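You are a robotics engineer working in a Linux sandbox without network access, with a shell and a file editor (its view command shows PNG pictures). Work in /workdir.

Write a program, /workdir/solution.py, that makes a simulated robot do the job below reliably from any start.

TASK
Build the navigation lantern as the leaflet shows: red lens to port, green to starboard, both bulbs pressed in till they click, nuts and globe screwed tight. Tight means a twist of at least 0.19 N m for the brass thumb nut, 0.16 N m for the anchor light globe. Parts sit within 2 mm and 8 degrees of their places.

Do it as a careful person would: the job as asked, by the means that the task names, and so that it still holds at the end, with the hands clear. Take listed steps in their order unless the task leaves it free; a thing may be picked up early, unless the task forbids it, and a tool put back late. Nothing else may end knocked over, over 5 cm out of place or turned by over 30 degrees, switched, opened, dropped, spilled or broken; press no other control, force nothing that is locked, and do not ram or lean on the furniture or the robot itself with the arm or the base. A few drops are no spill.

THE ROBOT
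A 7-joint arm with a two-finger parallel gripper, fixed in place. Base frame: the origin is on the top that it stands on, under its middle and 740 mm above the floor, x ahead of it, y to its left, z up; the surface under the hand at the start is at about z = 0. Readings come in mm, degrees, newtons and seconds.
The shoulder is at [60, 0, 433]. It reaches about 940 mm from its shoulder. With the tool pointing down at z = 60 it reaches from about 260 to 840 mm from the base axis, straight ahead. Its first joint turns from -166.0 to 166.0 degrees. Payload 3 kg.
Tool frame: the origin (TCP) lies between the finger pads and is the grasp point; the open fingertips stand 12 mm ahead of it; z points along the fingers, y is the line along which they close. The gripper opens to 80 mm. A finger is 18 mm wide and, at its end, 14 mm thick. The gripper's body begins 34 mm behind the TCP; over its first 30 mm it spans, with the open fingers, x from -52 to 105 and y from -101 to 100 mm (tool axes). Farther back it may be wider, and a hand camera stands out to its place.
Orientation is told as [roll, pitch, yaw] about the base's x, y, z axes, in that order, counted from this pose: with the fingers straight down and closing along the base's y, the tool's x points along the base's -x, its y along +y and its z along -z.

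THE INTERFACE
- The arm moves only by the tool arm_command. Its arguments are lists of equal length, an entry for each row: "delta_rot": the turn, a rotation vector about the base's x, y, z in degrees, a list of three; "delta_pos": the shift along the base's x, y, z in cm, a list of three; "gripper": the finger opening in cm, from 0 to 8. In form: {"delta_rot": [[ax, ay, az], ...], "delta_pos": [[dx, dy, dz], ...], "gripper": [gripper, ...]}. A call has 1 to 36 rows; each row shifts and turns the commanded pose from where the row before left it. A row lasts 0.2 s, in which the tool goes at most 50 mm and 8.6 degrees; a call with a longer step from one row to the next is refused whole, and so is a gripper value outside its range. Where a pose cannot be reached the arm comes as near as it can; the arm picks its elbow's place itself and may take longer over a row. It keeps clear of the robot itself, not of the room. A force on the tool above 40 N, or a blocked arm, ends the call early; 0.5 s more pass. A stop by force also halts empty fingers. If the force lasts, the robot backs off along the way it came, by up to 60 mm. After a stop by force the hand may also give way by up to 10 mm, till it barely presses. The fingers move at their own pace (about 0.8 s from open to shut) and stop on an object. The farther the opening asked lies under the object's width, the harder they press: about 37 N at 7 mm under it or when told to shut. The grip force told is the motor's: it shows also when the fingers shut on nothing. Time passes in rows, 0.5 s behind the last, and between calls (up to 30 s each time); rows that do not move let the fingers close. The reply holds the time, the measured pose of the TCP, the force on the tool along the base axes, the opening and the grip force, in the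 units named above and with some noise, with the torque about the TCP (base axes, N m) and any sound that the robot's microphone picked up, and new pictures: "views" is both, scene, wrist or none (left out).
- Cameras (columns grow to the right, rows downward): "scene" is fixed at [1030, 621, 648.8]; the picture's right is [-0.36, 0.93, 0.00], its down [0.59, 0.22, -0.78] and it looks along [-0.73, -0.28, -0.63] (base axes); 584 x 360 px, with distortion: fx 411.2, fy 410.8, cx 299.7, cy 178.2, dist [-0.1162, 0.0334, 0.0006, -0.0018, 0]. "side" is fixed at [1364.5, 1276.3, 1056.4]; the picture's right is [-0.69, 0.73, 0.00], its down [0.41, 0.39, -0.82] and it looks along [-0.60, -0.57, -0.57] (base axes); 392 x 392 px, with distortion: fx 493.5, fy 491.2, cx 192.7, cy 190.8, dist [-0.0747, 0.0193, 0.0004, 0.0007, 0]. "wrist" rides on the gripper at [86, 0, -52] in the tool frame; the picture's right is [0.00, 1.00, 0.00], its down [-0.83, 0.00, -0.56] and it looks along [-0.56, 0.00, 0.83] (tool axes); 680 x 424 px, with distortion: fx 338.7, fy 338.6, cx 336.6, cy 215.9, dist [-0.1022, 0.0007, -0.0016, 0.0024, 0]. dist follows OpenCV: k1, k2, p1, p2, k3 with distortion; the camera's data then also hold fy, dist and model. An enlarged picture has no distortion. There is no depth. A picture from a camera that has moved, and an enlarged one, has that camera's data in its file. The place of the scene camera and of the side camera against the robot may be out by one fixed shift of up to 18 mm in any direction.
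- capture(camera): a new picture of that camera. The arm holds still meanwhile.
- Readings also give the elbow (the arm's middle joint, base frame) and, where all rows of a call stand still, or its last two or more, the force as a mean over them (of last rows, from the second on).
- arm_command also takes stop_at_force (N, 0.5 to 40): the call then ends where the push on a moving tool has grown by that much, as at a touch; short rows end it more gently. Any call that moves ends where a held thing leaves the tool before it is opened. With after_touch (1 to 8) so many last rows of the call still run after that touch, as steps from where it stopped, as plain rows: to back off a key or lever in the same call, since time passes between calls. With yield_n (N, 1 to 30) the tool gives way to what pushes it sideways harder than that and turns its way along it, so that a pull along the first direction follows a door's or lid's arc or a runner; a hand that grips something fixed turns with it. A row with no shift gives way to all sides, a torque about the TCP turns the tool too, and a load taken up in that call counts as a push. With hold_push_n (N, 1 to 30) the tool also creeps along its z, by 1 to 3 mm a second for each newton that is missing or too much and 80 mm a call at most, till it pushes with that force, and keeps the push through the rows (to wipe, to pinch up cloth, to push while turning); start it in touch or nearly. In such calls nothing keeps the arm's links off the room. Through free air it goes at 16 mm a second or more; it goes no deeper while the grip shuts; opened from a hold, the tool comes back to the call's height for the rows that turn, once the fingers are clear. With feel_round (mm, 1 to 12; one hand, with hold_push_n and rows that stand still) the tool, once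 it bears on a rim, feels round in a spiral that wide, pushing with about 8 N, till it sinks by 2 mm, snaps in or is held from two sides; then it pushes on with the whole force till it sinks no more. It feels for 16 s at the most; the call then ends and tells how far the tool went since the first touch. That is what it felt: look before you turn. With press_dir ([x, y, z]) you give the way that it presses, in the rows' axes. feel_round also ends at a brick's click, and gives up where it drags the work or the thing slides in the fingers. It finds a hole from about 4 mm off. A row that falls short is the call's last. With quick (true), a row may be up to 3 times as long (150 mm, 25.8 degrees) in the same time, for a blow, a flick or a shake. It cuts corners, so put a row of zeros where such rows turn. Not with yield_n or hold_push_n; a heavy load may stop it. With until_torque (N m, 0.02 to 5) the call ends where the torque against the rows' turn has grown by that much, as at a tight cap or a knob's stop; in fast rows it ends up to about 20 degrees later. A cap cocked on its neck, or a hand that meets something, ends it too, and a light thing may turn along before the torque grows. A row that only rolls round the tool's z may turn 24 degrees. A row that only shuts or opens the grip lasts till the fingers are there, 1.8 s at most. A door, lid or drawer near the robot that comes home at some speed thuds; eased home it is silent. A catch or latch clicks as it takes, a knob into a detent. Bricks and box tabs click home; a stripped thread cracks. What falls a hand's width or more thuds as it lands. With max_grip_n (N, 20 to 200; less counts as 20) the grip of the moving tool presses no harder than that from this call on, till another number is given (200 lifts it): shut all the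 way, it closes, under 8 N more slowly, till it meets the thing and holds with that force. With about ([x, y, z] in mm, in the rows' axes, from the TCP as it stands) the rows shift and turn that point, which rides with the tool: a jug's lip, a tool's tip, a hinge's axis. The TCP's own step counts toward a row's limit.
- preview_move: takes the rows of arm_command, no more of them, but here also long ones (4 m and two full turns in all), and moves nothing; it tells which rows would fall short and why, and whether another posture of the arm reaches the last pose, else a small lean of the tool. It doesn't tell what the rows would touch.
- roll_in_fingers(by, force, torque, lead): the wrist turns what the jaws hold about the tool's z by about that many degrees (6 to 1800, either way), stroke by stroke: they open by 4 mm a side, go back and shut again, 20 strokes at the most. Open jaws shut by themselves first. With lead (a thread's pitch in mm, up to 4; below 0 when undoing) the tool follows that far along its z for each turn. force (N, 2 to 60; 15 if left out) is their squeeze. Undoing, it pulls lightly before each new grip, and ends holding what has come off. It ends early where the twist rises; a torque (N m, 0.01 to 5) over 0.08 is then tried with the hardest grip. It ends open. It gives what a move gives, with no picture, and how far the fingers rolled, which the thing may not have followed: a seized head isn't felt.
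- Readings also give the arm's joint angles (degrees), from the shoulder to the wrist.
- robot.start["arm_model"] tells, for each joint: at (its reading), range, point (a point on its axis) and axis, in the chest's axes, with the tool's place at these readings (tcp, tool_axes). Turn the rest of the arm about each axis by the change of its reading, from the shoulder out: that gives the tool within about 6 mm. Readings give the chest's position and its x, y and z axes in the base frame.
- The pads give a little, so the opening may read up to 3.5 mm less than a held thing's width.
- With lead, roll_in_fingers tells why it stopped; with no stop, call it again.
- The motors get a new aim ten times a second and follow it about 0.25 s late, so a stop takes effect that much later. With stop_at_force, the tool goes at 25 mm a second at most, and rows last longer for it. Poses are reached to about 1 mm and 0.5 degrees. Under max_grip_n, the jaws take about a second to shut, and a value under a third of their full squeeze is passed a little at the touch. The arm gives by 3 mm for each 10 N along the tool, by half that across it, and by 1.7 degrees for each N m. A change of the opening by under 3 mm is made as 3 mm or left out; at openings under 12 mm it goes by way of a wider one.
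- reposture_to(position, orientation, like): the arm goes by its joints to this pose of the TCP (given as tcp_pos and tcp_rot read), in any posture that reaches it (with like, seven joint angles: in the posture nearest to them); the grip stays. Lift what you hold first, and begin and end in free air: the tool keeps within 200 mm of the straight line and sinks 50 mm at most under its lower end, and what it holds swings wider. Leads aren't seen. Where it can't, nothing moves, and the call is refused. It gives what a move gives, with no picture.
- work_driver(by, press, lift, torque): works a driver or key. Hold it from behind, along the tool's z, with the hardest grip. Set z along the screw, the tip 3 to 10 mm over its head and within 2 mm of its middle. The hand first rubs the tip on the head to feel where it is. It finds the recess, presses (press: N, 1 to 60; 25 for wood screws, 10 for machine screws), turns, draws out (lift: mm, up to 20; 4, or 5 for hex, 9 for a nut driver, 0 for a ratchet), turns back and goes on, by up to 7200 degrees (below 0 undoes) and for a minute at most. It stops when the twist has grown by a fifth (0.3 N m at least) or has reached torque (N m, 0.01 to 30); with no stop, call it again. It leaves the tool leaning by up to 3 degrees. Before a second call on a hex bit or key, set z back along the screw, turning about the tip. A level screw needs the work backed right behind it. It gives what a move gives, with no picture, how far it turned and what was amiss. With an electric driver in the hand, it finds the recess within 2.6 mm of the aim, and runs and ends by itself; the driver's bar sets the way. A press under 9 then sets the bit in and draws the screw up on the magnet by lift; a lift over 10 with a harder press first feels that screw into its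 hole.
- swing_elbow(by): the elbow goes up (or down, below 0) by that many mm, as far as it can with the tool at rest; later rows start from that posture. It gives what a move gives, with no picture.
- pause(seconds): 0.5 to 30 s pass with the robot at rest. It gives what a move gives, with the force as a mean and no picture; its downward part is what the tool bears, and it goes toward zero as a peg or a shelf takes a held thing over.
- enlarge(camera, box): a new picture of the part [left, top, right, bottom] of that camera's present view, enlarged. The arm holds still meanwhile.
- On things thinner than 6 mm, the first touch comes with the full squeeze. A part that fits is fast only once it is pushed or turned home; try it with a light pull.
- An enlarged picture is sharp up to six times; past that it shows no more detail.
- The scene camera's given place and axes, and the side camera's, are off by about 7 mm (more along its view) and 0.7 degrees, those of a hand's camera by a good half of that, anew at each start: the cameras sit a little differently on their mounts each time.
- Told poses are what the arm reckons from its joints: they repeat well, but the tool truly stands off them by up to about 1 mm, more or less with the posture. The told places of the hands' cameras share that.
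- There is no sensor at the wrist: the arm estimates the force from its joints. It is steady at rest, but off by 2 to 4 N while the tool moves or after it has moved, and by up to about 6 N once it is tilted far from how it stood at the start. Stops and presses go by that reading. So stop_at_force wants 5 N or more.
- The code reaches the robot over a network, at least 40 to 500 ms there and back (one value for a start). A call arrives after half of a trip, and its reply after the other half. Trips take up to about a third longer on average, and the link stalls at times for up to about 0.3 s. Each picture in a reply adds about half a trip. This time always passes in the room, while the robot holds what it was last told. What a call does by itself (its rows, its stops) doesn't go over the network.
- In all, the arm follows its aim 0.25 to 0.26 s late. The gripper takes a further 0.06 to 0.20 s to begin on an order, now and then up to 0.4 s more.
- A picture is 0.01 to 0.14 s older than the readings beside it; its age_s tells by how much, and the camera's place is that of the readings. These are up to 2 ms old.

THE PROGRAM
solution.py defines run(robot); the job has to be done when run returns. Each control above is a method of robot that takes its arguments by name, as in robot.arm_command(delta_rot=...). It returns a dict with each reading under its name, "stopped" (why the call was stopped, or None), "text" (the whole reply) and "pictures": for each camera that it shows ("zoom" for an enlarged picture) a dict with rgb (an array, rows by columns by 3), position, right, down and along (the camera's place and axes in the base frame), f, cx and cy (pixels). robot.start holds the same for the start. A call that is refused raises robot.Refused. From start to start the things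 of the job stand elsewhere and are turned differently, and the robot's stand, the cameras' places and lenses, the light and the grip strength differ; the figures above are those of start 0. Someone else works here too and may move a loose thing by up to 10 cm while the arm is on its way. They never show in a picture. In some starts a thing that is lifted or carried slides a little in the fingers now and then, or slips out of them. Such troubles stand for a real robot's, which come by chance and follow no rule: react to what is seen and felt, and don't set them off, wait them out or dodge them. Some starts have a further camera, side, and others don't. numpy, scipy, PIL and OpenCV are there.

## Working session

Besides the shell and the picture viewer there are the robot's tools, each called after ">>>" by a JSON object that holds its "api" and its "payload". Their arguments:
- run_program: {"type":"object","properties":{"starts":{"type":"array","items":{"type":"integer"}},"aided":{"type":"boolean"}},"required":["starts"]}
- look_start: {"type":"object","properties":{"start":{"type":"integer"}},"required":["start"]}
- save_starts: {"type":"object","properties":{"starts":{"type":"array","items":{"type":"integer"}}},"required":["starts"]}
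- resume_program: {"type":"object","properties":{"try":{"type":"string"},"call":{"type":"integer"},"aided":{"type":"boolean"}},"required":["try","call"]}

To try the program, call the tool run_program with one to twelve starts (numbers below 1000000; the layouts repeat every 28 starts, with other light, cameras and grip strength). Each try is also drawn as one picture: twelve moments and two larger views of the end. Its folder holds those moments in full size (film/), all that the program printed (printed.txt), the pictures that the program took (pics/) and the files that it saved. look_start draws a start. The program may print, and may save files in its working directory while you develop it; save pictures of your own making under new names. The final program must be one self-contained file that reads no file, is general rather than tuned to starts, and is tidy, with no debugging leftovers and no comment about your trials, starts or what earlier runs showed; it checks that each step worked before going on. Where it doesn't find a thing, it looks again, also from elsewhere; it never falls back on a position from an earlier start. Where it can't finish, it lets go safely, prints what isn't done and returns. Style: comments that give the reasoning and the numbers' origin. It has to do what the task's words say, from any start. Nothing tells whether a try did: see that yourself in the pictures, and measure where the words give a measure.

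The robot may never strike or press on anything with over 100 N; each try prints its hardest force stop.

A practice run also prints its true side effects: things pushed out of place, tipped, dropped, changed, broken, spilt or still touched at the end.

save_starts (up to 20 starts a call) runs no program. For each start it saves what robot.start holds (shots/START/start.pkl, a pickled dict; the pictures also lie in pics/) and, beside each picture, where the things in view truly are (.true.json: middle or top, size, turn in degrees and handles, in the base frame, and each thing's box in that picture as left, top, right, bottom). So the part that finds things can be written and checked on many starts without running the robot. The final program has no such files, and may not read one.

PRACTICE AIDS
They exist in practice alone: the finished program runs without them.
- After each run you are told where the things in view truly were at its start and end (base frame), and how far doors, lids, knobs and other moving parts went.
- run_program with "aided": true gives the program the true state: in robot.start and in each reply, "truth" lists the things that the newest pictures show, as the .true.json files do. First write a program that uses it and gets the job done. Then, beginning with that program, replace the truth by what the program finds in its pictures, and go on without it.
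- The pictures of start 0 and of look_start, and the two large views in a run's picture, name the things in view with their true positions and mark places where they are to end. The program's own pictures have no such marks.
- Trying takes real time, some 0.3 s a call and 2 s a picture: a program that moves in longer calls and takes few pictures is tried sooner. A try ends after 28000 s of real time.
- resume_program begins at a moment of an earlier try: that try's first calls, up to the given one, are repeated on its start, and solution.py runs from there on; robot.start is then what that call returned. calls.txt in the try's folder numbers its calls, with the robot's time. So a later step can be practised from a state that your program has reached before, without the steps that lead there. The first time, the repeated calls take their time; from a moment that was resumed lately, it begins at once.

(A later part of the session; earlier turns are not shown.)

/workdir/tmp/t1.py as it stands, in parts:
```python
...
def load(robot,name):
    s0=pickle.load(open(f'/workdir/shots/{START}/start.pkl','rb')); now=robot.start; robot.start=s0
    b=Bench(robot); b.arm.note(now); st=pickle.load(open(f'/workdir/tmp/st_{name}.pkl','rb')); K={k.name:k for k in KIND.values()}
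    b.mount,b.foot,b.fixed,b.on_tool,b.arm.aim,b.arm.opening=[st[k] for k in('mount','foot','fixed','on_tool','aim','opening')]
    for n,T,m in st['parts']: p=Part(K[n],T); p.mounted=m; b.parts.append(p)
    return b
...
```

```bash
cd /workdir && cat src/50_plan.py
```

```text
# ---------------------------------------------------------------------------------------------
# Room for the hand
# ---------------------------------------------------------------------------------------------

def shell(x0, x1, y0, y1, z0, z1, step):
    """Points on a box's faces, at most step apart."""
    ticks = [np.linspace(a, b, int(np.ceil((b - a) / step)) + 1)
             for a, b in ((x0, x1), (y0, y1), (z0, z1))]
    grid = np.stack(np.meshgrid(*ticks), -1).reshape(-1, 3)
    return grid[(np.isclose(grid, [x0, y0, z0]) | np.isclose(grid, [x1, y1, z1])).any(1)]


# The hand in the tool's frame, from its data sheet and from pictures of it. A finger is given
# from its pad outward.
FINGER = np.vstack([shell(-9, 9, 0, 14, -6, 12, 4.7), shell(-9, 9, 0, 20, -16, -11, 5),
                    shell(-10, 10, 0, 26, -33, -21, 5.3)])
BODY = np.vstack([shell(-19, 19, -101, 101, -58, -34, 12), shell(-26, 26, -101, 101, -106, -70, 13),
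                  shell(-52, -29, -16, 16, -81, -45, 12), shell(74, 98, -13, 13, -66, -50, 12),
                  shell(85, 109, -13, 13, -82, -64, 12), shell(30, 82, -6, 6, -90, -78, 12),
                  Shape(lathe([(45, -155), (45, -107), (44, -107), (44, -155)], n=20)).surface(16)])
LINK_RADIUS = 60.0  # the wrist's and the forearm's
# The robot's own mounting plate and base, with the 8 mm more that it keeps from them by itself.
STAND = block(-200, 153, -133, 213, 0, 108) + moved(lathe([(0, 0), (100, 0), (100, 300), (0, 300)]),
                                                    pose([30, 0, 0]))


class Ground:
    """The height of what stands on the table, on a millimetre grid round the foot.

    All is taken as solid down to the table, so the way straight up is always free.
    """

    CORNER, SIZE = np.array([-520, -720]), (1440, 1000)

    def __init__(self, foot, solids):
        self.to_grid = shifted(inv(foot), -np.r_[self.CORNER, 0])
        self.bare = np.zeros(self.SIZE, np.float32)
        for triangles in solids:
            self.draw(triangles)
        self.layers = {}

    def draw(self, triangles):
        q = carry(self.to_grid, triangles)
        low = np.clip(q[..., :2].min((0, 1)) - 1, 0, self.SIZE[::-1]).astype(int)
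        high = np.clip(q[..., :2].max((0, 1)) + 2, 0, self.SIZE[::-1]).astype(int)
        patch = self.bare[low[1]:high[1], low[0]:high[0]]
        if patch.size:
            new, tops = np.zeros_like(patch), triangles[..., 2].max(1)
            corners = np.round((q[..., :2] - low) * 8).astype(np.int32)
            for k in np.argsort(tops):
                cv2.fillConvexPoly(new, corners[k], float(tops[k]), shift=3)
            np.maximum(patch, new, out=patch)

    def with_more(self, triangles):
        other = copy.copy(self)
        other.bare, other.layers = self.bare.copy(), {}
        other.draw(triangles)
        return other

    def height(self, points, margin):
        """The highest thing within margin mm of each point, measured level."""
        cell = max(1, margin // 6)
        if margin not in self.layers:
            coarse = cv2.dilate(self.bare, np.ones((cell, cell)), anchor=(0, 0))[::cell, ::cell]
            disc = cv2.getStructuringElement(cv2.MORPH_ELLIPSE, (2 * (margin // cell) + 1,) * 2)
            self.layers[margin] = cv2.dilate(coarse, disc)
        layer, A = self.layers[margin], self.to_grid.astype(points.dtype)
        u, v = (((points @ A[i, :3] + A[i, 3] + 0.5) / cell).astype(np.int32) for i in (0, 1))
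        return layer[v.clip(0, layer.shape[0] - 1), u.clip(0, layer.shape[1] - 1)]

    def gap(self, T, points, margin):
        """For tool poses T, the least height of these points of the tool over the ground."""
        T = T.astype(np.float32)
        p = points.astype(np.float32) @ T[:, :3, :3].transpose(0, 2, 1) + T[:, None, :3, 3]
        return (p[..., 2] - self.height(p, margin)).min(1)

    def finger_gap(self, T, opening, margin):
        half = np.broadcast_to(opening, len(T))[:, None] / 2 * T[:, :3, 1]
        gaps = []
        for side in (1, -1):
            U = T.copy()
            U[:, :3, 3] += side * half
            gaps.append(self.gap(U, FINGER * (1, side, 1), margin))
        return np.minimum(*gaps)

    def link_gap(self, chain, q):
        """The same for the links, as balls from behind the hand to half way up the forearm."""
        points, _, T = chain.forward(q)
        balls = [T[:, :3, 3] - 195 * T[:, :3, 2]]
        balls += [points[:, 4] + s * (points[:, 3] - points[:, 4]) for s in (0, 0.2, 0.4, 0.6)]
        p = np.stack(balls, 1)
        return np.min([p[..., 2] - self.height(p, int(r * LINK_RADIUS)) - h * LINK_RADIUS
                       for r, h in ((0.5, 1.0), (0.8, 0.87), (1.0, 0.6))], 0).min(1)


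HOVER = 55.0  # the hand comes straight down from this high: clear of the tallest loose part


def raised(T, by):
    T = np.array(T)
    T[..., 2, 3] += by
    return T


def tilt_cost(T):
    tilt = np.degrees(np.arccos(np.clip(-T[..., 2, 2], -1, 1)))
    return np.where(tilt < 72, tilt / 30 + (tilt / 40) ** 2, np.inf)


def rate(chain, ground, T, opening):
    """A cost for each tool pose, infinite where it is out of reach or touches; and its posture."""
    cost, q = np.full(len(T), np.inf), np.zeros((len(T), 7))
    opening = np.broadcast_to(opening, len(T))
    k = np.flatnonzero(tilt_cost(T) < np.inf)
    k = k[ground.gap(T[k], BODY[::9], 7) > 3]
    k = k[ground.finger_gap(T[k], opening[k], 2) > 0.9]
    k = k[ground.gap(T[k], BODY, 7) > 3]
    if len(k):
        q[k], room = chain.solve(T[k])
        room = np.minimum(room, chain.solve(raised(T[k], HOVER), q[k])[1] + 1)
        good = (room > 2) & (ground.link_gap(chain, q[k]) > 3)
        k, room = k[good], room[good]
        cost[k] = (np.maximum(0, 12 - room) / 4 + (ground.finger_gap(T[k], opening[k], 4) < 0.9)
                   + (ground.gap(T[k], BODY, 14) < 8) + tilt_cost(T[k]))
    return cost, q


def way_is_free(chain, ground, q0, q1, opening, load):
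    """Whether the hand, and the points of a load in it, pass well clear from posture q0 to q1."""
    q = np.linspace(q0, q1, int(np.abs(q1 - q0).max() / 1.5) + 3)
    T = chain.forward(q)[2]
    gaps = [ground.finger_gap(T, opening, 14), ground.gap(T, BODY, 14), ground.link_gap(chain, q)]
    if load is not None:
        gaps.append(ground.gap(T, load, 14))
    return np.min(gaps) > 10


def find_way(chain, ground, ends, postures, opening, load):
    """The lowest free way between two poses: straight up, across by the joints, straight down.

    Gives the postures for the way across. Near the base the elbow can't fold enough for a long
    straight rise; there the way goes on by the joints, outward and up.
    """
    rises = np.arange(0, 460, 15)
    columns = []
    for T, q in zip(ends, postures):
        q, room = chain.solve([raised(T, r) for r in rises], q * (1, 1, 0, 1, 1, 1, 1))
        straight = max(1, np.argmax(np.r_[room, 0] < 1.5)) - 1
        columns.append((np.clip(q, chain.low + 2, chain.high - 2), room, straight))
    ways = []
    for i, j in itertools.product(range(len(rises)), repeat=2):
        za, zb = ends[0][2, 3] + rises[i], ends[1][2, 3] + rises[j]
        if abs(za - zb) < 8 or i == 0 and za > zb or j == 0 and zb > za:
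            (qa, ra, sa), (qb, rb, sb) = columns
            if min(ra[i], rb[j]) > -15:
                way = [qa[min(i, sa)]] + [qa[i]] * (i > sa) + [qb[j]] * (j > sb) + [qb[min(j, sb)]]
                ways.append((i + j, rises[min(i, sa)], way, rises[min(j, sb)]))
                if j > sb:
                    ways.append((i + j - 0.5, ways[-1][1], way[:-2] + way[-1:], ways[-1][3]))
                if i > sa:
                    ways.append((i + j - 0.5, ways[-1][1], way[:1] + way[2:], ways[-1][3]))
    for _, up, way, down in sorted(ways, key=lambda w: w[0]):
        if all(way_is_free(chain, ground, *leg, opening, load) for leg in zip(way, way[1:])):
            return up, way[1:], down
    raise Trouble("no free way to the next pose")


# ---------------------------------------------------------------------------------------------
# Choosing a grasp
# ---------------------------------------------------------------------------------------------

# grasp is the tool's pose in the part's frame and target the part's pose at the end. A carry that
# is not final only sets the part down where, or how, it can be taken better.
Carry = namedtuple("Carry", "cost grasp width bite pick_q target put_q final")


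def opening_for(width, gap=6.0):
    return np.clip(width + 2 * gap, 12, 80)


def release_for(width):
    return opening_for(width, 4.0)


def list_picks(chain, ground, kind, T):
    """The grasps that are possible on a part at T, as carries without a target, best first."""
    crowded = ground.with_more(carry(T, kind.shape.triangles))
    k = np.flatnonzero(tilt_cost(T @ kind.grasps) < np.inf)
    tools = T @ kind.grasps[k]
    # On a low part the hand stays up by as much as its fingertips need.
    lift = np.maximum(0, 1.2 - crowded.finger_gap(tools, opening_for(kind.widths[k]), 2))
    tools[:, 2, 3] += lift
    k, tools, lift = (v[lift < 15] for v in (k, tools, lift))
    cost, q = rate(chain, crowded, tools, opening_for(kind.widths[k]))
    k, tools, lift, cost, q = (v[cost < np.inf] for v in (k, tools, lift, cost, q))
    grasps, widths = inv(T) @ tools, kind.widths[k]
    bite = kind.bite(grasps, widths)
    cost += kind.costs[k] + lift / 4 + np.maximum(0, 6 - bite) / 2
    good = (bite > 1.2) & (ground.finger_gap(tools, widths, 1) > 0.5)
    return [Carry(cost[i], grasps[i], widths[i], bite[i], q[i], None, None,
                  kind.final[k[i]] and lift[i] < 3) for i in np.argsort(cost) if good[i]]


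def list_puts(chain, ground, picks, targets_for):
    """The carries that take one of these picks to one of its targets, best first."""
    found, best = [], np.inf
    for pick in picks:
        if pick.cost > best:
            continue
        targets, extra = targets_for(pick)
        cost, q = rate(chain, ground, targets @ pick.grasp, release_for(pick.width))
        cost += pick.cost + extra + np.abs(q - pick.pick_q).max(1) / 200
        found += [pick._replace(cost=cost[i], target=targets[i], put_q=q[i])
                  for i in np.flatnonzero(cost < np.inf)]
        best = min(best, cost.min())
    return sorted(found, key=lambda c: c.cost)


def varied(carries, count):
    """The first few carries whose targets differ clearly from each other."""
    kept = []
    for c in carries:
        gaps = (untwist(inv(c.target) @ k.target) for k in kept)
        if all(np.linalg.norm(g[:3]) > 90 or np.linalg.norm(g[3:]) > 50 for g in gaps):
            kept.append(c)
            yield c
        if len(kept) == count:
            return


def free_spots(chain, ground, foot, near):
    """Clear places on the board within easy reach, and a cost for each."""
    x, y = np.meshgrid(np.arange(BOARD[0] + 40, BOARD[1] - 39, 10),
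                       np.arange(BOARD[2] + 40, BOARD[3] - 39, 10))
    p = carry(foot, np.c_[x.ravel(), y.ravel(), np.full(x.size, BOARD_TOP)])
    level = foot[2, 3] + BOARD_TOP + 1
    reach = np.linalg.norm((p - chain.points[0])[:, :2], axis=1)
    p = p[(ground.height(p, 42) < level) & (reach > 320) & (reach < 730)]
    cost = (np.linalg.norm(p - near, axis=1) / 300 + (ground.height(p, 60) > level)
            + (ground.height(p, 130) > 90))
    keep = []
    for i in np.argsort(cost):
        if not keep or np.linalg.norm(p[keep] - p[i], axis=1).min() > 35:
            keep.append(i)
    return p[keep], cost[keep]


def set_downs(chain, ground, kind, picks, rest, spots, spot_cost):
    """The carries that leave the part on a free spot, resting in the given way."""
    yaws = range(0, 360, 20)
    targets = np.array([kind.resting(rest, *p, yaw) for p in spots for yaw in yaws])

    def targets_for(pick):
        # A round part lies on any side: take the one that faces away from the hand.
        roll = -heading(pick.grasp[:3, 2]) if kind.turned and rest else 0
        return targets @ pose(R=turn(Z, roll)), np.repeat(spot_cost, len(yaws))

    least = [p.cost + tilt_cost(targets_for(p)[0][0] @ p.grasp) for p in picks]
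    usable = [picks[i]._replace(final=False) for i in np.argsort(least) if least[i] < np.inf]
    return list_puts(chain, ground, usable[:12], targets_for)


def choose_carry(chain, ground, foot, kind, T, seats, allowed=lambda pick: True, stops=3):
    """The next carry on the way from pose T to one of the seats, with that many stops at most."""
    picks = [p for p in list_picks(chain, ground, kind, T) if allowed(p)]
    if kind.rest_of(T) == 0:
        direct = list_puts(chain, ground, [p for p in picks if p.final], lambda pick: (seats, 0))
        if direct:
            return direct[0]
    if not stops:
        return None
    spots, spot_cost = free_spots(chain, ground, foot, carry(T, kind.shape.middle))
    # Upright at once if it can be done; else onto a side first, where it can be stood up.
    sides = [r for r, R in enumerate(kind.rests) if abs(R[2, 2]) < 0.5]
    for left in range(stops if len(spots) else 0):
        for rest in sides if left else [0]:
            for option in varied(set_downs(chain, ground, kind, picks, rest, spots, spot_cost), 6):
                if choose_carry(chain, ground, foot, kind, option.target, seats, stops=left):
                    return option
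    return None
```

```bash
cd /workdir && cat src/60_bench.py src/dev_log.py build.py tmp/t1.py tmp/t1b.py tmp/truth.py tmp/dev.py
```

```text
# ---------------------------------------------------------------------------------------------
# Getting about and looking
# ---------------------------------------------------------------------------------------------

class Part:
    def __init__(self, kind, T):
        self.kind, self.T, self.mounted = kind, T, False

    def middle(self):
        return carry(self.T, self.kind.shape.middle)


def about(point, v):
    """The small motion v with its turn about this point."""
    return pose(point) @ twist(v) @ pose(-np.asarray(point))


class Bench:
    """What is known of the table, with the means to move over it and to look at it."""

    def __init__(self, robot):
        self.robot, self.arm = robot, Arm(robot)
        self.chain = self.arm.chain
        self.wide = View(robot.start["pictures"]["wrist"])
        self.on_tool = inv(self.arm.tool) @ self.wide.told
        self.mount = pose()  # how the hand's camera truly sits, against its told place
        self.foot, self.fixed, self.parts = None, [], []

    def ground(self, without=None):
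        loose = [carry(p.T, p.kind.shape.triangles) for p in self.parts if p is not without]
        return Ground(self.foot, self.fixed + loose)

    def travel(self, T, q, ground, load=None):
        arm = self.arm
        up, way, down = find_way(self.chain, ground, [arm.aim, T], [arm.joints, q], arm.width, load)
        poses = [*self.chain.forward(np.array(way))[2][:-1], raised(T, down)]
        if not ((not up or arm.line(raised(arm.aim, up), 35)) and all(map(arm.jump, poses, way))
                and (not down or arm.line(T, 35))):
            raise Trouble(f"stopped on the way: {arm.stopped}")

    def look(self, points=None):
        """An enlarged picture from the hand, of all that it sees or round these points."""
        box = np.r_[0, 0, self.wide.size]
        if points is not None:
            uv = self.wide.pixels(carry(inv(self.arm.tool @ self.on_tool @ self.mount), points))
            half = self.wide.size / 2 * np.clip((np.ptp(uv, axis=0) / self.wide.size).max(), 0.2, 1)
            middle = np.clip((uv.min(0) + uv.max(0)) / 2, half, self.wide.size - half)
            box = np.r_[middle - half, middle + half]
        reply = self.robot.enlarge(camera="wrist", box=box.round().astype(int).tolist())
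        view = View(reply["pictures"]["zoom"], self.arm.tool, self.arm.width)
        view.camera = view.told @ self.mount
        return view

    def hand_in(self, view):
        """The fingers as something that hides what lies behind them."""
        return fingers(view.width), inv(self.on_tool @ self.mount)

    def viewpoints(self, ground, target, distance, leans=(0, 15, 34)):
        """Tool poses that aim the camera at the target, with their costs and postures."""
        camera = self.on_tool @ self.mount
        turns = [turn(Z, yaw) @ FINGERS_DOWN @ turn(Y, lean) @ turn(X, roll)
                 for yaw in range(0, 360, 15) for lean in leans for roll in (0, -20, 20)]
        T = np.array([pose(target - R @ carry(camera, [0, 0, distance]), R) for R in turns])
        cost, q = rate(self.chain, ground, raised(T, -20), 80)
        q, room = self.chain.solve(T, q)
        eyes = (T @ camera)[:, :3, 3]
        sight = target + unit(eyes - target)[:, None] * np.arange(45, distance, 5)[:, None]
        cost += 3 * (ground.height(sight, 7) > sight[..., 2]).any(1)
        cost += np.abs(q - self.arm.joints).max(1) / 60
        return T, np.where(room > 2, cost, np.inf), q

    def foot_sightings(self, view, place, blockers=()):
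        """The foot's plate and labels in a view; place(x) is the foot in the camera's frame."""
        here = inv(view.camera) @ self.foot
        blockers = [self.hand_in(view), (FOOT, here), (POSTS, here), *blockers]
        return [Sighting(view, shape, place, blockers) for shape in (PLATE, LABELS)]

    def calibrate(self, views, reach):
        """Finds the foot and the camera's true seat on the hand together, from several sides."""
        foot = self.foot
        sightings = [s for v in views for s in self.foot_sightings(
            v, lambda x, v=v: inv(v.told @ twist(x[:6])) @ foot @ twist(x[6:]))]
        # The camera is off by about 4 mm and 0.4 degrees; the foot stands flat on the table.
        x = settle(sightings, [5, 5, 5, 0.6, 0.6, 0.6, 20, 20, 0.7, 0.05, 0.05, 5], reach,
                   np.r_[untwist(self.mount), np.zeros(6)],
                   lambda x: np.array([(foot @ twist(x[6:]))[2, 3] / 0.5]))
        self.mount, self.foot = twist(x[:6]), foot @ twist(x[6:])
        for v in views:
            v.camera = v.told @ self.mount
        return np.average([s.support for s in sightings], weights=[s.seen for s in sightings])

    def fit(self, views, shape, T, spread, reach, blockers=(), prior=None):
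        """A shape's pose near T in these views, and the share of its outline that they bear out.

        spread is in the base's axes; blockers are shapes, with their poses, that may hide it.
        """
        middle = carry(T, shape.middle)
        sightings = [Sighting(v, shape, lambda x, v=v: inv(v.camera) @ about(middle, x) @ T,
                              [self.hand_in(v)] + [(s, inv(v.camera) @ U) for s, U in blockers])
                     for v in views]
        x = settle(sightings, spread, reach, prior=prior and (lambda x: prior(about(middle, x) @ T)))
        seen = sum(s.seen for s in sightings)
        return about(middle, x) @ T, sum(s.support * s.seen for s in sightings) / max(seen, 60)
import pickle, time, traceback
np.set_printoptions(precision=2, suppress=True, linewidth=200)
class Spy:
    """dev only: records all calls"""
    def __init__(self, robot):
        self._r = robot; self.start = robot.start; self.Refused = robot.Refused; self.log = [('start', {}, robot.start)]
        self._f = open('trace.txt', 'w'); self._p = open('log.pkl', 'wb'); pickle.dump(self.log[0], self._p); self.n = 0
    def say(self, *a):
        print('   #', *a, file=self._f, flush=True)
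    def __getattr__(self, name):
        fn = getattr(self._r, name)
        def call(**kw):
            self.n += 1
            short = {k: v for k, v in kw.items() if k not in ('delta_pos', 'delta_rot', 'gripper', 'like')}
            for k in ('position', 'orientation', 'box'):
                if k in short: short[k] = np.round(short[k], 1).tolist()
            if 'delta_pos' in kw:
                short = dict(n=len(kw['gripper']), d=np.round(np.sum(kw['delta_pos'], 0) * 10, 1).tolist(), r=np.round(np.sum(kw['delta_rot'], 0), 1).tolist(), g=round(kw['gripper'][-1] * 10, 1), **short)
            try: r = fn(**kw)
            except Exception as e:
                print(self.n, name, short, 'REFUSED', e, file=self._f, flush=True); pickle.dump((name, kw, None), self._p); raise
            known = ('time', 'tcp_pos', 'tcp_rot', 'wrist_force', 'wrist_torque', 'width', 'grasp_force', 'joint angles', 'elbow', 'chest position', 'chest axes', 'text', 'pictures', 'truth', 'stopped', "joints allow a turn about the tool's z of")
            extra = [l for l in r['text'].split('\n') if l.split(':')[0] not in known and not l.startswith(('zoom', 'wrist', 'scene', 'side', 'picture'))]
            s = ''
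            if 'tcp_pos' in r and name not in ('enlarge', 'capture'): s = 't%.0f p%s r%s F%s M%s w%s g%s' % (r['time'], r['tcp_pos'], r['tcp_rot'], r['wrist_force'], r['wrist_torque'], r['width'], r['grasp_force'])
            print(self.n, name, str(short).replace("'", '').replace(', ', ','), '->', s.replace(', ', ','), r['stopped'] or '', ' | '.join(extra), file=self._f, flush=True)
            r2 = dict(r)
            if 'pictures' in r2: r2['pictures'] = {k: dict(v, rgb=cv2.imencode('.png', v['rgb'])[1]) for k, v in r2['pictures'].items()}
            pickle.dump((name, kw, r2), self._p); self._p.flush()
            return r
        return call
import sys,glob
main=sys.argv[1] if len(sys.argv)>1 else None
files=sorted(glob.glob('/workdir/src/[0-8]*.py'))
if main in (None,'dev'): files.append('/workdir/src/90_run.py')
if main: files.append('/workdir/src/dev_log.py')
if main and main!='dev': files.append(main)
open('/workdir/solution.py','w').write('\n\n\n'.join(open(f).read().strip('\n') for f in files)+'\n')
print(len(open('/workdir/solution.py').read().split('\n')),'lines')
START=20
import os,json
exec(open('/workdir/tmp/truth.py').read())
def save(b,name):
    st=dict(mount=b.mount,foot=b.foot,fixed=b.fixed,parts=[(p.kind.name,p.T,p.mounted) for p in b.parts],on_tool=b.on_tool,aim=b.arm.aim,opening=b.arm.opening)
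    pickle.dump(st,open(f'/workdir/tmp/st_{name}.pkl','wb')); print('saved',name,'call',b.robot.n); b.robot.say('STATE',name)
def load(robot,name):
    s0=pickle.load(open(f'/workdir/shots/{START}/start.pkl','rb')); now=robot.start; robot.start=s0
    b=Bench(robot); b.arm.note(now); st=pickle.load(open(f'/workdir/tmp/st_{name}.pkl','rb')); K={k.name:k for k in KIND.values()}
    b.mount,b.foot,b.fixed,b.on_tool,b.arm.aim,b.arm.opening=[st[k] for k in('mount','foot','fixed','on_tool','aim','opening')]
    for n,T,m in st['parts']: p=Part(K[n],T); p.mounted=m; b.parts.append(p)
    return b
def setup(robot):
    b=Bench(robot); b.foot,parts=true_world(truth_of(START)); b.parts=[Part(*p) for p in parts]; b.fixed=statics(b.foot)
    g=b.ground(); views=[]; used=[]
    for leans,d in (((34,),260),((0,),220),((0,),220),((0,),220)):
        T,c,q=b.viewpoints(g,carry(b.foot,[0,0,30]),d,leans)
        for u in used: c=c+10*(np.array([angle(t[:3,1],u[:3,1]) for t in T])<70)
        i=c.argmin(); used.append(T[i]); b.travel(T[i],q[i],g); views.append(b.look())
    print('cal',b.calibrate(views,12),untwist(b.mount),untwist(b.foot)); b.fixed=statics(b.foot)
    return b
def others(b,part): return [(p.kind.shape,p.T) for p in b.parts if p is not part and np.linalg.norm(p.middle()-part.middle())<130]+[(FOOT,b.foot),(POSTS,b.foot)]
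def snap(b,v,items,name):
    snap.n=getattr(snap,'n',0)+1
    cv2.imwrite('o%02d_%s.png'%(snap.n,name),overlay(v,[(s,inv(v.camera)@T) for s,T in items]))
def overlay(view,items,gam=0.6):
    im=(255*(view.rgb/255.)**gam).astype(np.uint8)[...,::-1].copy()
    for shape,Tc in items:
        P,al,rim=visible_edges(view,shape,Tc,count=300)
        for (u,v),r in zip(view.pixels(carry(Tc,P)),rim): im[int(round(v)),int(round(u))]=(0,0,255) if r else (255,255,0)
    return im
def take(b,part,seats):
    arm=b.arm; kind=part.kind
    if kind.rest_of(part.T) and not getattr(part,'seen',0):
        g=b.ground(); T,c,q=b.viewpoints(g,part.middle(),200); i=c.argmin(); b.travel(T[i],q[i],g); v=b.look(part.middle()+np.array([[a,c,0] for a in(-45,45) for c in (-45,45)]))
        fits=[b.fit([v],kind.shape,about(part.middle(),[0,0,0,0,0,a])@part.T,[3,3,.4,.05,.05,15],6,others(b,part)) for a in range(0,360,30)]
        part.T,sup=max(fits,key=lambda f:f[1]); print('found',sup); part.seen=1; part.T=kind.levelled(part.T)
    g=b.ground(part); m=choose_carry(b.chain,g,b.foot,kind,part.T,seats)
    hover=shifted(part.T@m.grasp,[0,0,55]); q=b.chain.solve(hover,m.pick_q)[0][0]
    b.travel(hover,q,b.ground()); arm.grip(opening_for(m.width))
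    v=b.look(carry(part.T,kind.shape.middle)+np.array([[a,c,0] for a in(-45,45) for c in (-45,45)]))
    T,sup=b.fit([v],kind.shape,part.T,[3,3,.4,.05,.05,.01 if kind.turned and kind.rest_of(part.T)==0 else 5],7 if kind.rest_of(part.T) else 4,others(b,part))
    print(kind.name,'pick fit %.2f'%sup,untwist(T@inv(part.T))[3:],(T-part.T)[:3,3],'w',m.width,'final',m.final); snap(b,v,[(kind.shape,T)],'pick')
    T=part.T=kind.levelled(T); tool=T@m.grasp
    arm.line(shifted(tool,[0,0,25])); arm.line(tool,6,stop_at_force=8)
    arm.grip(0,max_grip_n=30); print('  grip',arm.width,arm.reply['grasp_force']); assert arm.width>m.width-4
    arm.line(shifted(tool,[0,0,30]),15)
    return m,g
def inhand(b,part,G,v,bl=()):
    T0=v.told@inv(b.on_tool)@inv(G); R=T0[:3,:3]@G[:3,:3]; tool=T0@G
    sh=part.kind.shape
    s=Sighting(v,sh,lambda x: inv(v.camera)@tool@twist(x)@inv(G),[b.hand_in(v)]+[(s,inv(v.camera)@U) for s,U in bl])
    x=settle([s],[2,.5,1,.3,2,.01 if part.kind.turned and G[2,2]<-.99 else 1],3)
    print('  in hand %.2f'%s.support,x)
    return tool@twist(x)@inv(G)
def put(b,part,m,g):
    arm=b.arm; kind=part.kind; load=carry(inv(m.grasp),kind.cloud[::4])
    tool=m.target@m.grasp
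    top=max(g.height(carry(m.target,kind.cloud),14).max(),m.target[2,3]+5) if m.final else m.target[2,3]
    rise=top+14-m.target[2,3]
    hover=shifted(tool,[0,0,rise]); b.travel(hover,b.chain.solve(hover,m.put_q)[0][0],g,load)
    v=b.look(); T=inhand(b,part,m.grasp,v); target=m.target; items=[(kind.shape,T)]
    if m.final:
        S=b.foot_sightings(v,lambda x: inv(v.camera)@b.foot@twist(x),[(kind.shape,inv(v.camera)@T)]+[(p.kind.shape,inv(v.camera)@p.T) for p in b.parts if p.mounted])
        x=settle(S,[1,1,.7,.1,.1,.2],2.5); F=b.foot@twist(x); print('  foot',x,[round(float(s.support),2) for s in S],[s.seen for s in S])
        target=F@inv(b.foot)@target; items+=[(PLATE,F),(LABELS,F),(POSTS,F),(SOCKET,F)]
    snap(b,v,items,'hand')
    G=inv(T)@arm.tool
    if kind.turned and kind.rest_of(target)==0:
        R=(arm.aim@inv(G))[:3,:3]; a=np.cross(R[:,2],Z); target=pose(target[:3,3],turn(unit(a),angle(R[:,2],Z))@R)
    return target,G
def settle_at(arm,T):
    for k in range(4):
        arm.line(T,15); e=(arm.tool-T)[:3,3]
        if np.hypot(*e[:2])<.25: break
        arm.line(shifted(T,[0,0,4]))
    print('  settled',k,e)
def mount(b,kind,i=0,down=None):
    arm=b.arm; part=[p for p in b.parts if p.kind is kind and not p.mounted][0]; seats=seats_for(kind,b.foot,i)
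    for _ in range(4):
        m,g=take(b,part,seats); target,G=put(b,part,m,g); tool=target@G
        if m.final: break
        arm.line(shifted(tool,[0,0,6])); arm.line(shifted(tool,[0,0,-3]),1.5,stop_at_force=5); print('  set down',bool(arm.stopped),(arm.tool-tool)[:3,3],arm.force)
        arm.rest(); arm.grip(release_for(m.width)); arm.line(shifted(arm.aim,[0,0,40]),15); part.T=kind.levelled(target)
    arm.line(pose([*tool[:2,3],arm.aim[2,3]],tool[:3,:3]))
    part.T=target; part.mounted=True
    return part,m,tool
def push(b,m,tool,entry,force=10,over=3):
    arm=b.arm
    settle_at(arm,shifted(tool,[0,0,entry+2]))
    arm.line(shifted(tool,[0,0,-over]),1.5,stop_at_force=force); print('  push',bool(arm.stopped),(arm.tool-tool)[:3,3],arm.force)
    arm.rest(); print('  rest',(arm.tool-tool)[:3,3],arm.force)
def leave(b,m):
    arm=b.arm; arm.grip(release_for(m.width)); arm.line(shifted(arm.aim,[0,0,45]),15)
exec(open('/workdir/tmp/t1.py').read())
def probe(b,tool,entry,ax,ay,offs,depth=3):
    arm=b.arm; res=[]
    for d in offs:
        T=shifted(tool,d[0]*ax+d[1]*ay); T=about(T[:3,3],[0,0,0,0,0,d[2]])@T
        arm.line(raised(T,entry+6)); arm.line(raised(T,entry+1)); e=(arm.tool-tool)[:3,3]
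        arm.line(raised(T,depth),1.2,stop_at_force=8); e2=(arm.tool-tool)[:3,3]
        res.append((e@ax,e@ay,d[2],e2[2],e2@ax,e2@ay))
        arm.line(raised(arm.aim,entry+4-e2[2]))
    return np.array(res)
def run(robot):
    robot=Spy(robot); b=load(robot,'bulb'); arm=b.arm
    for i,kind in enumerate([LIGHT_SCREEN,LIGHT_SCREEN,RED_LENS,GREEN_LENS,STERN_LENS]):
        part,m,tool=mount(b,kind,i)
        if i in (0,2):
            r=probe(b,tool,7.5,part.T[:3,0],part.T[:3,1],[(x,y,0) for x in (-1,-.5,0,.5,1) for y in (-1,-.5,0,.5,1)])
            pickle.dump(r,open(f'probe{i}.pkl','wb'))
            arm.line(raised(shifted(tool,-1.*part.T[:3,0]+1.*part.T[:3,1]),10))
            arm.follow([arm.aim]*2,hold_push_n=8,feel_round=2); print('feel',(arm.tool-tool)[:3,3],arm.force,arm.stopped)
        else: push(b,m,tool,8,10)
        leave(b,m)
    b.look(); save(b,'lens')
    part,m,tool=mount(b,LANTERN_DECK); save(b,'deckhover'); push(b,m,tool,16,10); leave(b,m); b.look(); save(b,'deck')
import json, glob
KIND={'large lantern bulb':LARGE_BULB,'small lantern bulb':SMALL_BULB,'red side lens':RED_LENS,'green side lens':GREEN_LENS,'white stern lens':STERN_LENS,'light screen':LIGHT_SCREEN,'lantern deck':LANTERN_DECK,'brass thumb nut':THUMB_NUT,'anchor light globe':ANCHOR_GLOBE}
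def truth_of(n):
    out=[]
    for f in sorted(glob.glob(f'/workdir/shots/{n%28}/pics/*.true.json')):
        for t in json.load(open(f))['things']:
            if not any(o['name']==t['name'] and o['centre']==t['centre'] for o in out): out.append(t)
    return out
def true_pose(t):
    k=KIND[t['name']]; x,y,z=t['centre']; lv=9 if t['foot_top_z'][0]>4 else 0
    if t['tilt']>60:
        if 'bulb' in t['name']: return k.resting(1,x,y,9,t['yaw']-90)
        return k.resting(1,x,y,lv,t['yaw'])
    return k.resting(0,x,y,lv,t['yaw']+(90 if 'deck' in t['name'] else 0))
def true_world(things):
    f=[t for t in things if t['name']=='lantern foot']
    if f: foot=pose([*f[0]['centre'][:2],0],turn(Z,f[0]['yaw']+90))
    else: f=[t for t in things if t['name']=='lantern deck']; foot=pose([*f[0]['centre'][:2],0],turn(Z,f[0]['yaw']+90))@pose([-49,200,0])
    l=[t for t in things if t['name']=='lantern leaflet']
    true_world.leaf=pose([*l[0]['centre'][:2],0],turn(Z,l[0]['yaw']+90))@pose([-96.5,0,0]) if l else foot@pose([172,0,0])
    return foot,[(KIND[t['name']],true_pose(t)) for t in things if t['name'] in KIND]
def wedge(x0,y0,y1): return [f for k in range(28) for f in block(x0+5*k,x0+200,y0,y1,0,min(268,10*k+10))]
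def statics(foot):
    s=[block(*BOARD,0,BOARD_TOP),block(-85,85,-100,100,0,PLATE_TOP),FOOT.faces,SOCKET.faces,POSTS.faces]
    return [carry(foot,Shape(f).triangles) for f in s]+[Shape(STAND).triangles,carry(true_world.leaf,Shape(wedge(-3,-213,213)).triangles)]
def seats_for(kind,foot,i=0):
    spin=lambda T:[T@pose(R=turn(Z,a)) for a in range(0,360,15)]
    S={LARGE_BULB:spin(pose([0,0,FLOOR])),SMALL_BULB:spin(pose([0,0,DECK_SEAT+4])),LIGHT_SCREEN:[SLOTS[1+i%2]],RED_LENS:[pose([0,0,FLOOR],turn(Z,SECTOR/2))],GREEN_LENS:[pose([0,0,FLOOR],turn(Z,-SECTOR/2))],STERN_LENS:[pose([0,0,FLOOR],turn(Z,180))],LANTERN_DECK:[pose([0,0,DECK_SEAT])],THUMB_NUT:spin(shifted(STUDS[i%3],[0,0,DECK_SEAT+4])),ANCHOR_GLOBE:spin(pose([0,0,DECK_SEAT+4]))}[kind]
    return foot@np.array(S)
ORDER=[LARGE_BULB,LIGHT_SCREEN,LIGHT_SCREEN,RED_LENS,GREEN_LENS,STERN_LENS,LANTERN_DECK,THUMB_NUT,THUMB_NUT,THUMB_NUT,SMALL_BULB,ANCHOR_GLOBE]
import pickle,sys,glob,time
for f in sorted(glob.glob('/workdir/src/[0-8]*.py')): exec(compile(open(f).read(),f,'exec'))
np.set_printoptions(precision=2,suppress=True,linewidth=170)
def overlay(view,items,gam=0.6,up=1):
    im=(255*(view.rgb/255.)**gam).astype(np.uint8)[...,::-1].copy()
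    if up>1: im=cv2.resize(im,None,fx=up,fy=up,interpolation=cv2.INTER_CUBIC)
    for shape,Tc in items:
        try: P,al,rim=visible_edges(view,shape,Tc,count=500)
        except Exception as e: print(e); continue
        uv=(view.pixels(carry(Tc,P))+.5)*up-.5
        for (u,v),r in zip(uv,rim): im[min(int(round(v)),im.shape[0]-1),min(int(round(u)),im.shape[1]-1)]=(0,0,255) if r else (255,255,0)
    return im
def montage(ims,n,out='/workdir/tmp/m.png',labels=None,size=(680,424)):
    cs=[]
    for i,im in enumerate(ims):
        s=min(size[0]/im.shape[1],size[1]/im.shape[0])
        if abs(s-1)>.01: im=cv2.resize(im,(int(im.shape[1]*s),int(im.shape[0]*s)),interpolation=cv2.INTER_AREA if s<1 else cv2.INTER_CUBIC)
        c=np.zeros((size[1],size[0],3),np.uint8); c[:im.shape[0],:im.shape[1]]=im[:size[1],:size[0]]
        if labels: cv2.putText(c,str(labels[i]),(4,14),0,0.45,(255,0,255),1)
        cs.append(c)
    while len(cs)%n: cs.append(np.zeros_like(cs[0]))
    cv2.imwrite(out,np.vstack([np.hstack(cs[i:i+n]) for i in range(0,len(cs),n)]))
def loadlog(run):
    import os
    if not os.path.exists(run): run=sorted(glob.glob('/workdir/runs/*'+run+'*'))[-1]
    out=[]
    with open(run+'/log.pkl','rb') as f:
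        while True:
            try: e=pickle.load(f)
            except Exception: break
            if e[2] and e[0]!='start':
                for v in e[2].get('pictures',{}).values(): v['rgb']=cv2.imdecode(v['rgb'],1)
            out.append(e)
    return out
def gam(rgb,g=.7): return (255*(rgb[...,::-1]/255.)**g).astype(np.uint8)
```

View /workdir/start0/pics/000_scene.png

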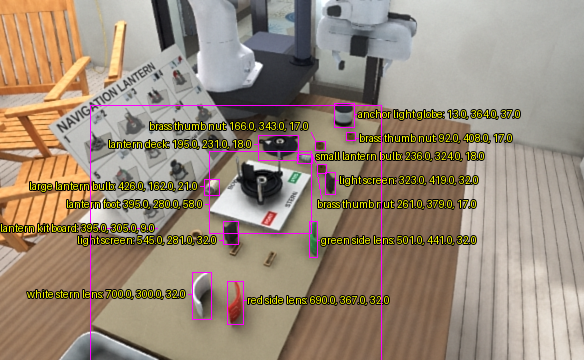

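```bash
cd /workdir && sed -i 's/straight = max(1, np.argmax(np.r_\[room, 0\] < 1.5)) - 1/straight = max(1, int(np.argmax(np.r_[room, 0] < 1.5))) - 1/' src/50_plan.py && python build.py tmp/t1b.py && ls runs tmp/*.pkl
```

```text
1067 lines
tmp/cal005.pkl
tmp/st_bulb.pkl
tmp/st_bulbhover.pkl
tmp/st_cal.pkl
tmp/st_lens.pkl

runs:
002_start1
004_start2
005_start2
006_start26
007_start18
007_start26
008_start20
009_start20
010_start20
011_start20
012_start20
013_start20
```

>>> {"api": "resume_program", "payload": {"try": "011_start20", "call": 80}}

```text
start 20: the program crashed; ended at 575 s after 310 calls; force stops 0; side effects: nl deck is still touched; picture: runs/014_start20/film.png
truly, at the start (base frame, mm): light screen middle [487.0, 392.0, 32.0], turned 1.0 degrees; light screen middle [529.0, 314.0, 32.0], turned 148.0 degrees; red side lens middle [766.0, 305.0, 32.0], turned -76.0 degrees; white stern lens middle [658.0, 351.0, 32.0], turned -19.0 degrees; green side lens middle [622.0, 233.0, 32.0], turned 101.0 degrees; lantern deck middle [195.0, 231.0, 18.0], turned 180.0 degrees; large lantern bulb middle [325.0, 155.0, 21.0], turned -9.0 degrees; small lantern bulb middle [103.0, 454.0, 18.0], turned 70.0 degrees; brass thumb nut middle [263.0, 356.0, 17.0], turned -61.0 degrees; brass thumb nut middle [170.0, 431.0, 17.0], turned -96.0 degrees; brass thumb nut middle [32.0, 417.0, 17.0], turned 162.0 degrees; anchor light globe middle [4.0, 291.0, 37.0], turned 94.0 degrees
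truly, at the end (base frame, mm): light screen middle [424.0, 292.0, 68.0], turned 24.0 degrees; light screen middle [366.0, 292.0, 68.0], turned 157.0 degrees; red side lens middle [423.0, 262.0, 68.0], turned -33.0 degrees; white stern lens middle [394.0, 309.0, 68.0], turned 90.0 degrees; green side lens middle [369.0, 262.0, 68.0], turned -146.0 degrees; lantern deck middle [195.0, 231.0, 48.0], turned 180.0 degrees; large lantern bulb middle [395.0, 280.0, 65.0], turned 71.0 degrees; small lantern bulb middle [105.0, 454.0, 18.0], turned -19.0 degrees; brass thumb nut middle [263.0, 356.0, 17.0], turned -61.0 degrees; brass thumb nut middle [170.0, 431.0, 17.0], turned -96.0 degrees; brass thumb nut middle [32.0, 417.0, 17.0], turned 162.0 degrees; anchor light globe middle [4.0, 291.0, 37.0], turned 94.0 degrees; lantern foot middle [395.0, 280.0, 58.0], turned 180.0 degrees; lantern kit board middle [395.0, 305.0, 9.0], turned 180.0 degrees; lantern leaflet middle [417.0, 15.0, 133.0], turned 180.0 degrees
truly, parts that move: blue mailer left front ear turns from 90 (shut) to 0 (open) degrees: -0 at the start, -0 to -0 on the way, -0 at the end
 [ 0.05  0.28  0.27 -0.01  0.    0.06] [1.0, 0.92] [440, 520]
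feel [ 0.25 -1.44 -0.86] [-3.5  6.1  8.7] None
screen pick fit 0.95 [ 0.   -0.06  0.03] [ 1.62 -0.04 -1.12] w 5 final True
  grip 5.1 35.5
  in hand 0.82 [ 1.08 -0.18 -0.24 -0.15 -4.07  0.36]
  foot [-0.16  0.46 -0.23 -0.06  0.05  0.01] [1.0, 1.0] [413, 520]
  settled 0 [ 0.09 -0.01 -0.16]
  push False [ 1.39 -0.41  0.54] [ 2.9 -1.8  7.9]
  rest [ 1.29 -0.31  0.54] [ 1.2 -0.3  8.6]
red lens pick fit 0.99 [0.16 0.01 0.46] [0.14 0.57 0.22] w 4.5 final True
  grip 4.8 35.7
  in hand 0.97 [ 0.37 -0.42 -0.85  0.43 -0.01 -1.36]
  foot [ 0.01  0.4   0.   -0.21  0.14  0.  ] [1.0, 0.97] [398, 258]
feel [-0.2  -1.58  0.95] [-1.8  1.7  2.5] stopped in row 2: it sank and bears again, or is held from two sides; the commanded pose is now the measured one
green lens pick fit 0.99 [ 0.11  0.01 -0.01] [ 1.66  0.62 -0.25] w 4.5 final True
  grip 4.8 36.0
  in hand 0.95 [ 1.25  0.09 -0.96 -0.42 -0.22 -0.43]
  foot [ 0.    0.02 -0.12  0.01  0.06  0.08] [1.0, 0.98] [415, 277]
  settled 2 [-0.1  -0.18  0.1 ]
  push True [ 1.3  -0.08  6.4 ] [ 0.4 -0.1  0.6]
  rest [ 0.7  -0.38  7.1 ] [ 0.9 -1.1  2.4]
stern lens pick fit 1.00 [0.07 0.11 0.2 ] [1.06 0.39 0.46] w 4.5 final True
  grip 4.4 35.0
  in hand 0.90 [ 0.17 -0.38 -0.32  0.8   0.14 -0.5 ]
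  foot [-0.14  0.15 -0.18 -0.04 -0.05  0.09] [1.0, 1.0] [389, 413]
  settled 3 [ 0.16 -0.38 -0.34]
  push True [ 0.46 -0.18  1.16] [0.9 0.1 1.4]
  rest [ 0.56 -0.18  1.16] [1.1 0.2 0.3]
saved lens call 300
deck pick fit 0.89 [-0.02 -0.01 -0.21] [ 1.15  0.95 -0.15] w 40 final True
  grip 40.8 26.8
Traceback (most recent call last):
  File "solution.py", line 1066, in run
    part,m,tool=mount(b,LANTERN_DECK); save(b,'deckhover'); push(b,m,tool,16,10); leave(b,m); b.look(); save(b,'deck')
                ~~~~~^^^^^^^^^^^^^^^^
  File "<string>", line 81, in mount
  File "<string>", line 61, in put
  File "solution.py", line 940, in travel
    up, way, down = find_way(self.chain, ground, [arm.aim, T], [arm.joints, q], arm.width, load)
                    ~~~~~~~~^^^^^^^^^^^^^^^^^^^^^^^^^^^^^^^^^^^^^^^^^^^^^^^^^^^^^^^^^^^^^^^^^^^^
  File "solution.py", line 788, in find_way
    raise Trouble("no free way to the next pose")
<run_path>.Trouble: no free way to the next pose
```

```bash
cd /workdir && python - <<'E'
import pickle,numpy as np
np.set_printoptions(precision=2,suppress=True,linewidth=200)
for i in (0,2):
    r=pickle.load(open(f'runs/014_start20/probe{i}.pkl','rb')); print(i); print(r)
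E
tail -12 runs/014_start20/trace.txt; head -8 runs/014_start20/printed.txt
```

```text
0
[[-0.96 -1.13  0.    5.04 -0.59  0.01]
 [-0.73 -0.57  0.    4.94 -0.63 -0.09]
 [-1.32 -0.44  0.    4.24 -1.11  0.33]
 [-1.04 -0.01  0.    2.54 -1.1   0.1 ]
 [-1.11  0.34  0.    2.54 -1.04  0.51]
 [-0.29 -1.08  0.    5.44 -0.02 -0.44]
 [-0.52 -0.33  0.    4.54 -0.83  0.21]
 [-0.78  0.09  0.    4.34 -1.06  0.2 ]
 [ 0.27  0.53  0.    5.54 -0.07  0.23]
 [ 0.24  0.97  0.    5.54  0.29  0.83]
 [-0.22 -1.43  0.    5.44  0.2  -0.43]
 [-0.54 -0.65  0.    5.14  0.01 -0.35]
 [-0.65 -0.39  0.    4.94 -0.54 -0.12]
 [ 0.38  0.27  0.    5.24 -0.07  0.22]
 [ 0.56  1.49  0.    5.54  0.07  1.36]
 [ 0.87 -0.37  0.    5.84  0.63 -0.17]
 [ 1.01 -1.08  0.    5.94  1.22 -0.31]
 [ 0.4  -0.72  0.    4.84 -0.08 -0.85]
 [ 0.63 -0.16  0.    4.74 -0.37  0.02]
 [ 0.12  0.16  0.    4.44 -0.46  0.6 ]
 [-0.11 -1.69  0.    5.54  0.52 -1.21]
 [ 0.46 -0.85  0.    5.24  0.18 -0.74]
 [ 1.3  -0.11  0.    5.44  0.44 -0.1 ]
 [ 2.23  1.34  0.    6.14  2.87  1.07]
 [ 0.3   0.08  0.    4.64 -0.44  0.38]]
2
[[-0.9  -1.25  0.    6.05 -0.63 -1.08]
 [-1.56  0.11  0.    8.15 -1.48  0.17]
 [-0.93 -0.3   0.    8.35 -0.84  0.11]
 [-1.51 -0.33  0.    8.05 -1.34  0.14]
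 [-1.15  0.39  0.    8.05 -0.87  0.69]
 [-0.48 -1.33  0.    3.25 -0.67 -1.37]
 [-0.45 -0.47  0.    6.05 -0.74 -0.92]
 [-0.15 -0.02  0.    7.75  0.07  0.36]
 [-1.12  0.53  0.    7.95 -0.82  0.97]
 [-0.9   1.28  0.    8.25 -0.65  1.44]
 [-0.   -1.49  0.    2.25 -0.52 -1.76]
 [-0.59 -1.52  0.    5.25 -0.37 -1.64]
 [-0.18  0.56  0.    7.85  0.02  0.81]
 [ 0.01  0.45  0.    7.85 -0.15  0.34]
 [ 0.1   0.86  0.    7.75  0.1   0.86]
 [ 0.6  -1.33  0.    5.75 -0.38 -1.28]
 [ 1.41 -0.55  0.    7.65  1.16 -0.36]
 [ 0.27 -0.11  0.    6.85 -0.03  0.17]
 [ 1.15  0.01  0.    7.85  1.07 -0.05]
 [-0.09  0.97  0.    7.75 -0.12  1.2 ]
 [ 1.38 -0.69  0.    7.25  1.33 -0.61]
 [ 1.43 -0.41  0.    7.95  1.38 -0.69]
 [ 0.57 -0.02  0.    6.95  0.22 -0.03]
 [ 1.38  0.4   0.    7.75  1.05  0.53]
 [ 1.01  0.76  0.    7.95  0.93  1.06]]
300 enlarge {camera: wrist,box: [0,0,680,424]} ->   0.73 times; it has an f, cx and cy of its own
   # STATE lens
301 arm_command {n: 1,d: [0.0,0.0,15.0],r: [0.0,0.0,0.0],g: 12.5} -> t562 p[394.1,317.4,140.8] r[0.6,0.0,179.7] F[0.3,1.4,0.1] M[-0.02,-0.09,0.02] w12.2 g0.0  
302 reposture_to {position: [211.9,269.5,152.2],orientation: [-2.9,1.6,180.0]} -> t564 p[211.6,269.4,151.9] r[-2.8,1.7,179.7] F[0.0,0.2,-0.2] M[0.06,0.15,0.07] w12.2 g0.0  
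303 reposture_to {position: [195.0,239.5,97.0],orientation: [0.0,0.0,180.0]} -> t566 p[195.1,239.2,96.5] r[0.0,0.1,-179.7] F[-0.3,0.4,-0.9] M[-0.01,-0.05,0.18] w12.2 g0.0  
304 arm_command {n: 1,d: [0.0,0.0,-15.0],r: [0.0,0.0,0.0],g: 12.5} -> t567 p[194.4,239.4,82.2] r[0.0,0.1,-179.8] F[0.9,0.5,1.3] M[0.02,0.07,0.11] w12.2 g0.0  
305 arm_command {n: 1,d: [0.0,0.0,0.0],r: [0.0,0.0,0.0],g: 52.0} -> t568 p[194.3,239.2,82.2] r[0.0,0.1,179.7] F[1.2,0.2,1.4] M[0.07,0.11,0.07] w52.4 g0.1  mean force: [1.15, 0.2, 1.47]
306 enlarge {camera: wrist,box: [211,117,496,295]} ->   2.31 times; it has an f, cx and cy of its own
307 arm_command {n: 2,d: [1.1,1.0,-30.1],r: [-0.0,-0.0,-0.2],g: 52.0} -> t570 p[196.1,240.8,51.4] r[0.0,0.1,179.8] F[-0.1,-0.1,1.8] M[0.15,0.02,0.04] w52.4 g0.1  
308 arm_command {n: 5,d: [0.0,0.0,-25.0],r: [0.0,0.0,-0.0],g: 52.0,stop_at_force: 8} -> t572 p[195.9,240.7,27.0] r[0.0,0.1,179.8] F[-0.7,0.9,-0.2] M[0.0,-0.1,0.19] w52.4 g0.1  
309 arm_command {n: 1,d: [0.0,0.0,0.0],r: [0.0,0.0,0.0],g: 0.0,max_grip_n: 30} -> t574 p[195.9,240.6,26.9] r[0.1,0.1,179.7] F[-1.0,1.2,-0.4] M[-0.1,-0.11,0.19] w40.8 g26.8  mean force: [-0.88, 1.13, -0.26]
310 arm_command {n: 3,d: [0.0,0.0,30.0],r: [0.0,0.0,0.0],g: 0.0} -> t575 p[196.0,240.5,56.5] r[0.0,0.1,179.8] F[-0.9,0.7,-0.9] M[-0.07,-0.05,0.03] w40.8 g27.6  
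screen pick fit 0.91 [0.01 0.05 0.48] [ 0.49  0.26 -0.69] w 5 final True
  grip 5.1 36.4
  in hand 0.95 [-1.04 -0.16  0.71 -0.17 -0.74 -0.04]
  foot [ 0.05  0.28  0.27 -0.01  0.    0.06] [1.0, 0.92] [440, 520]
feel [ 0.25 -1.44 -0.86] [-3.5  6.1  8.7] None
screen pick fit 0.95 [ 0.   -0.06  0.03] [ 1.62 -0.04 -1.12] w 5 final True
  grip 5.1 35.5
  in hand 0.82 [ 1.08 -0.18 -0.24 -0.15 -4.07  0.36]
```

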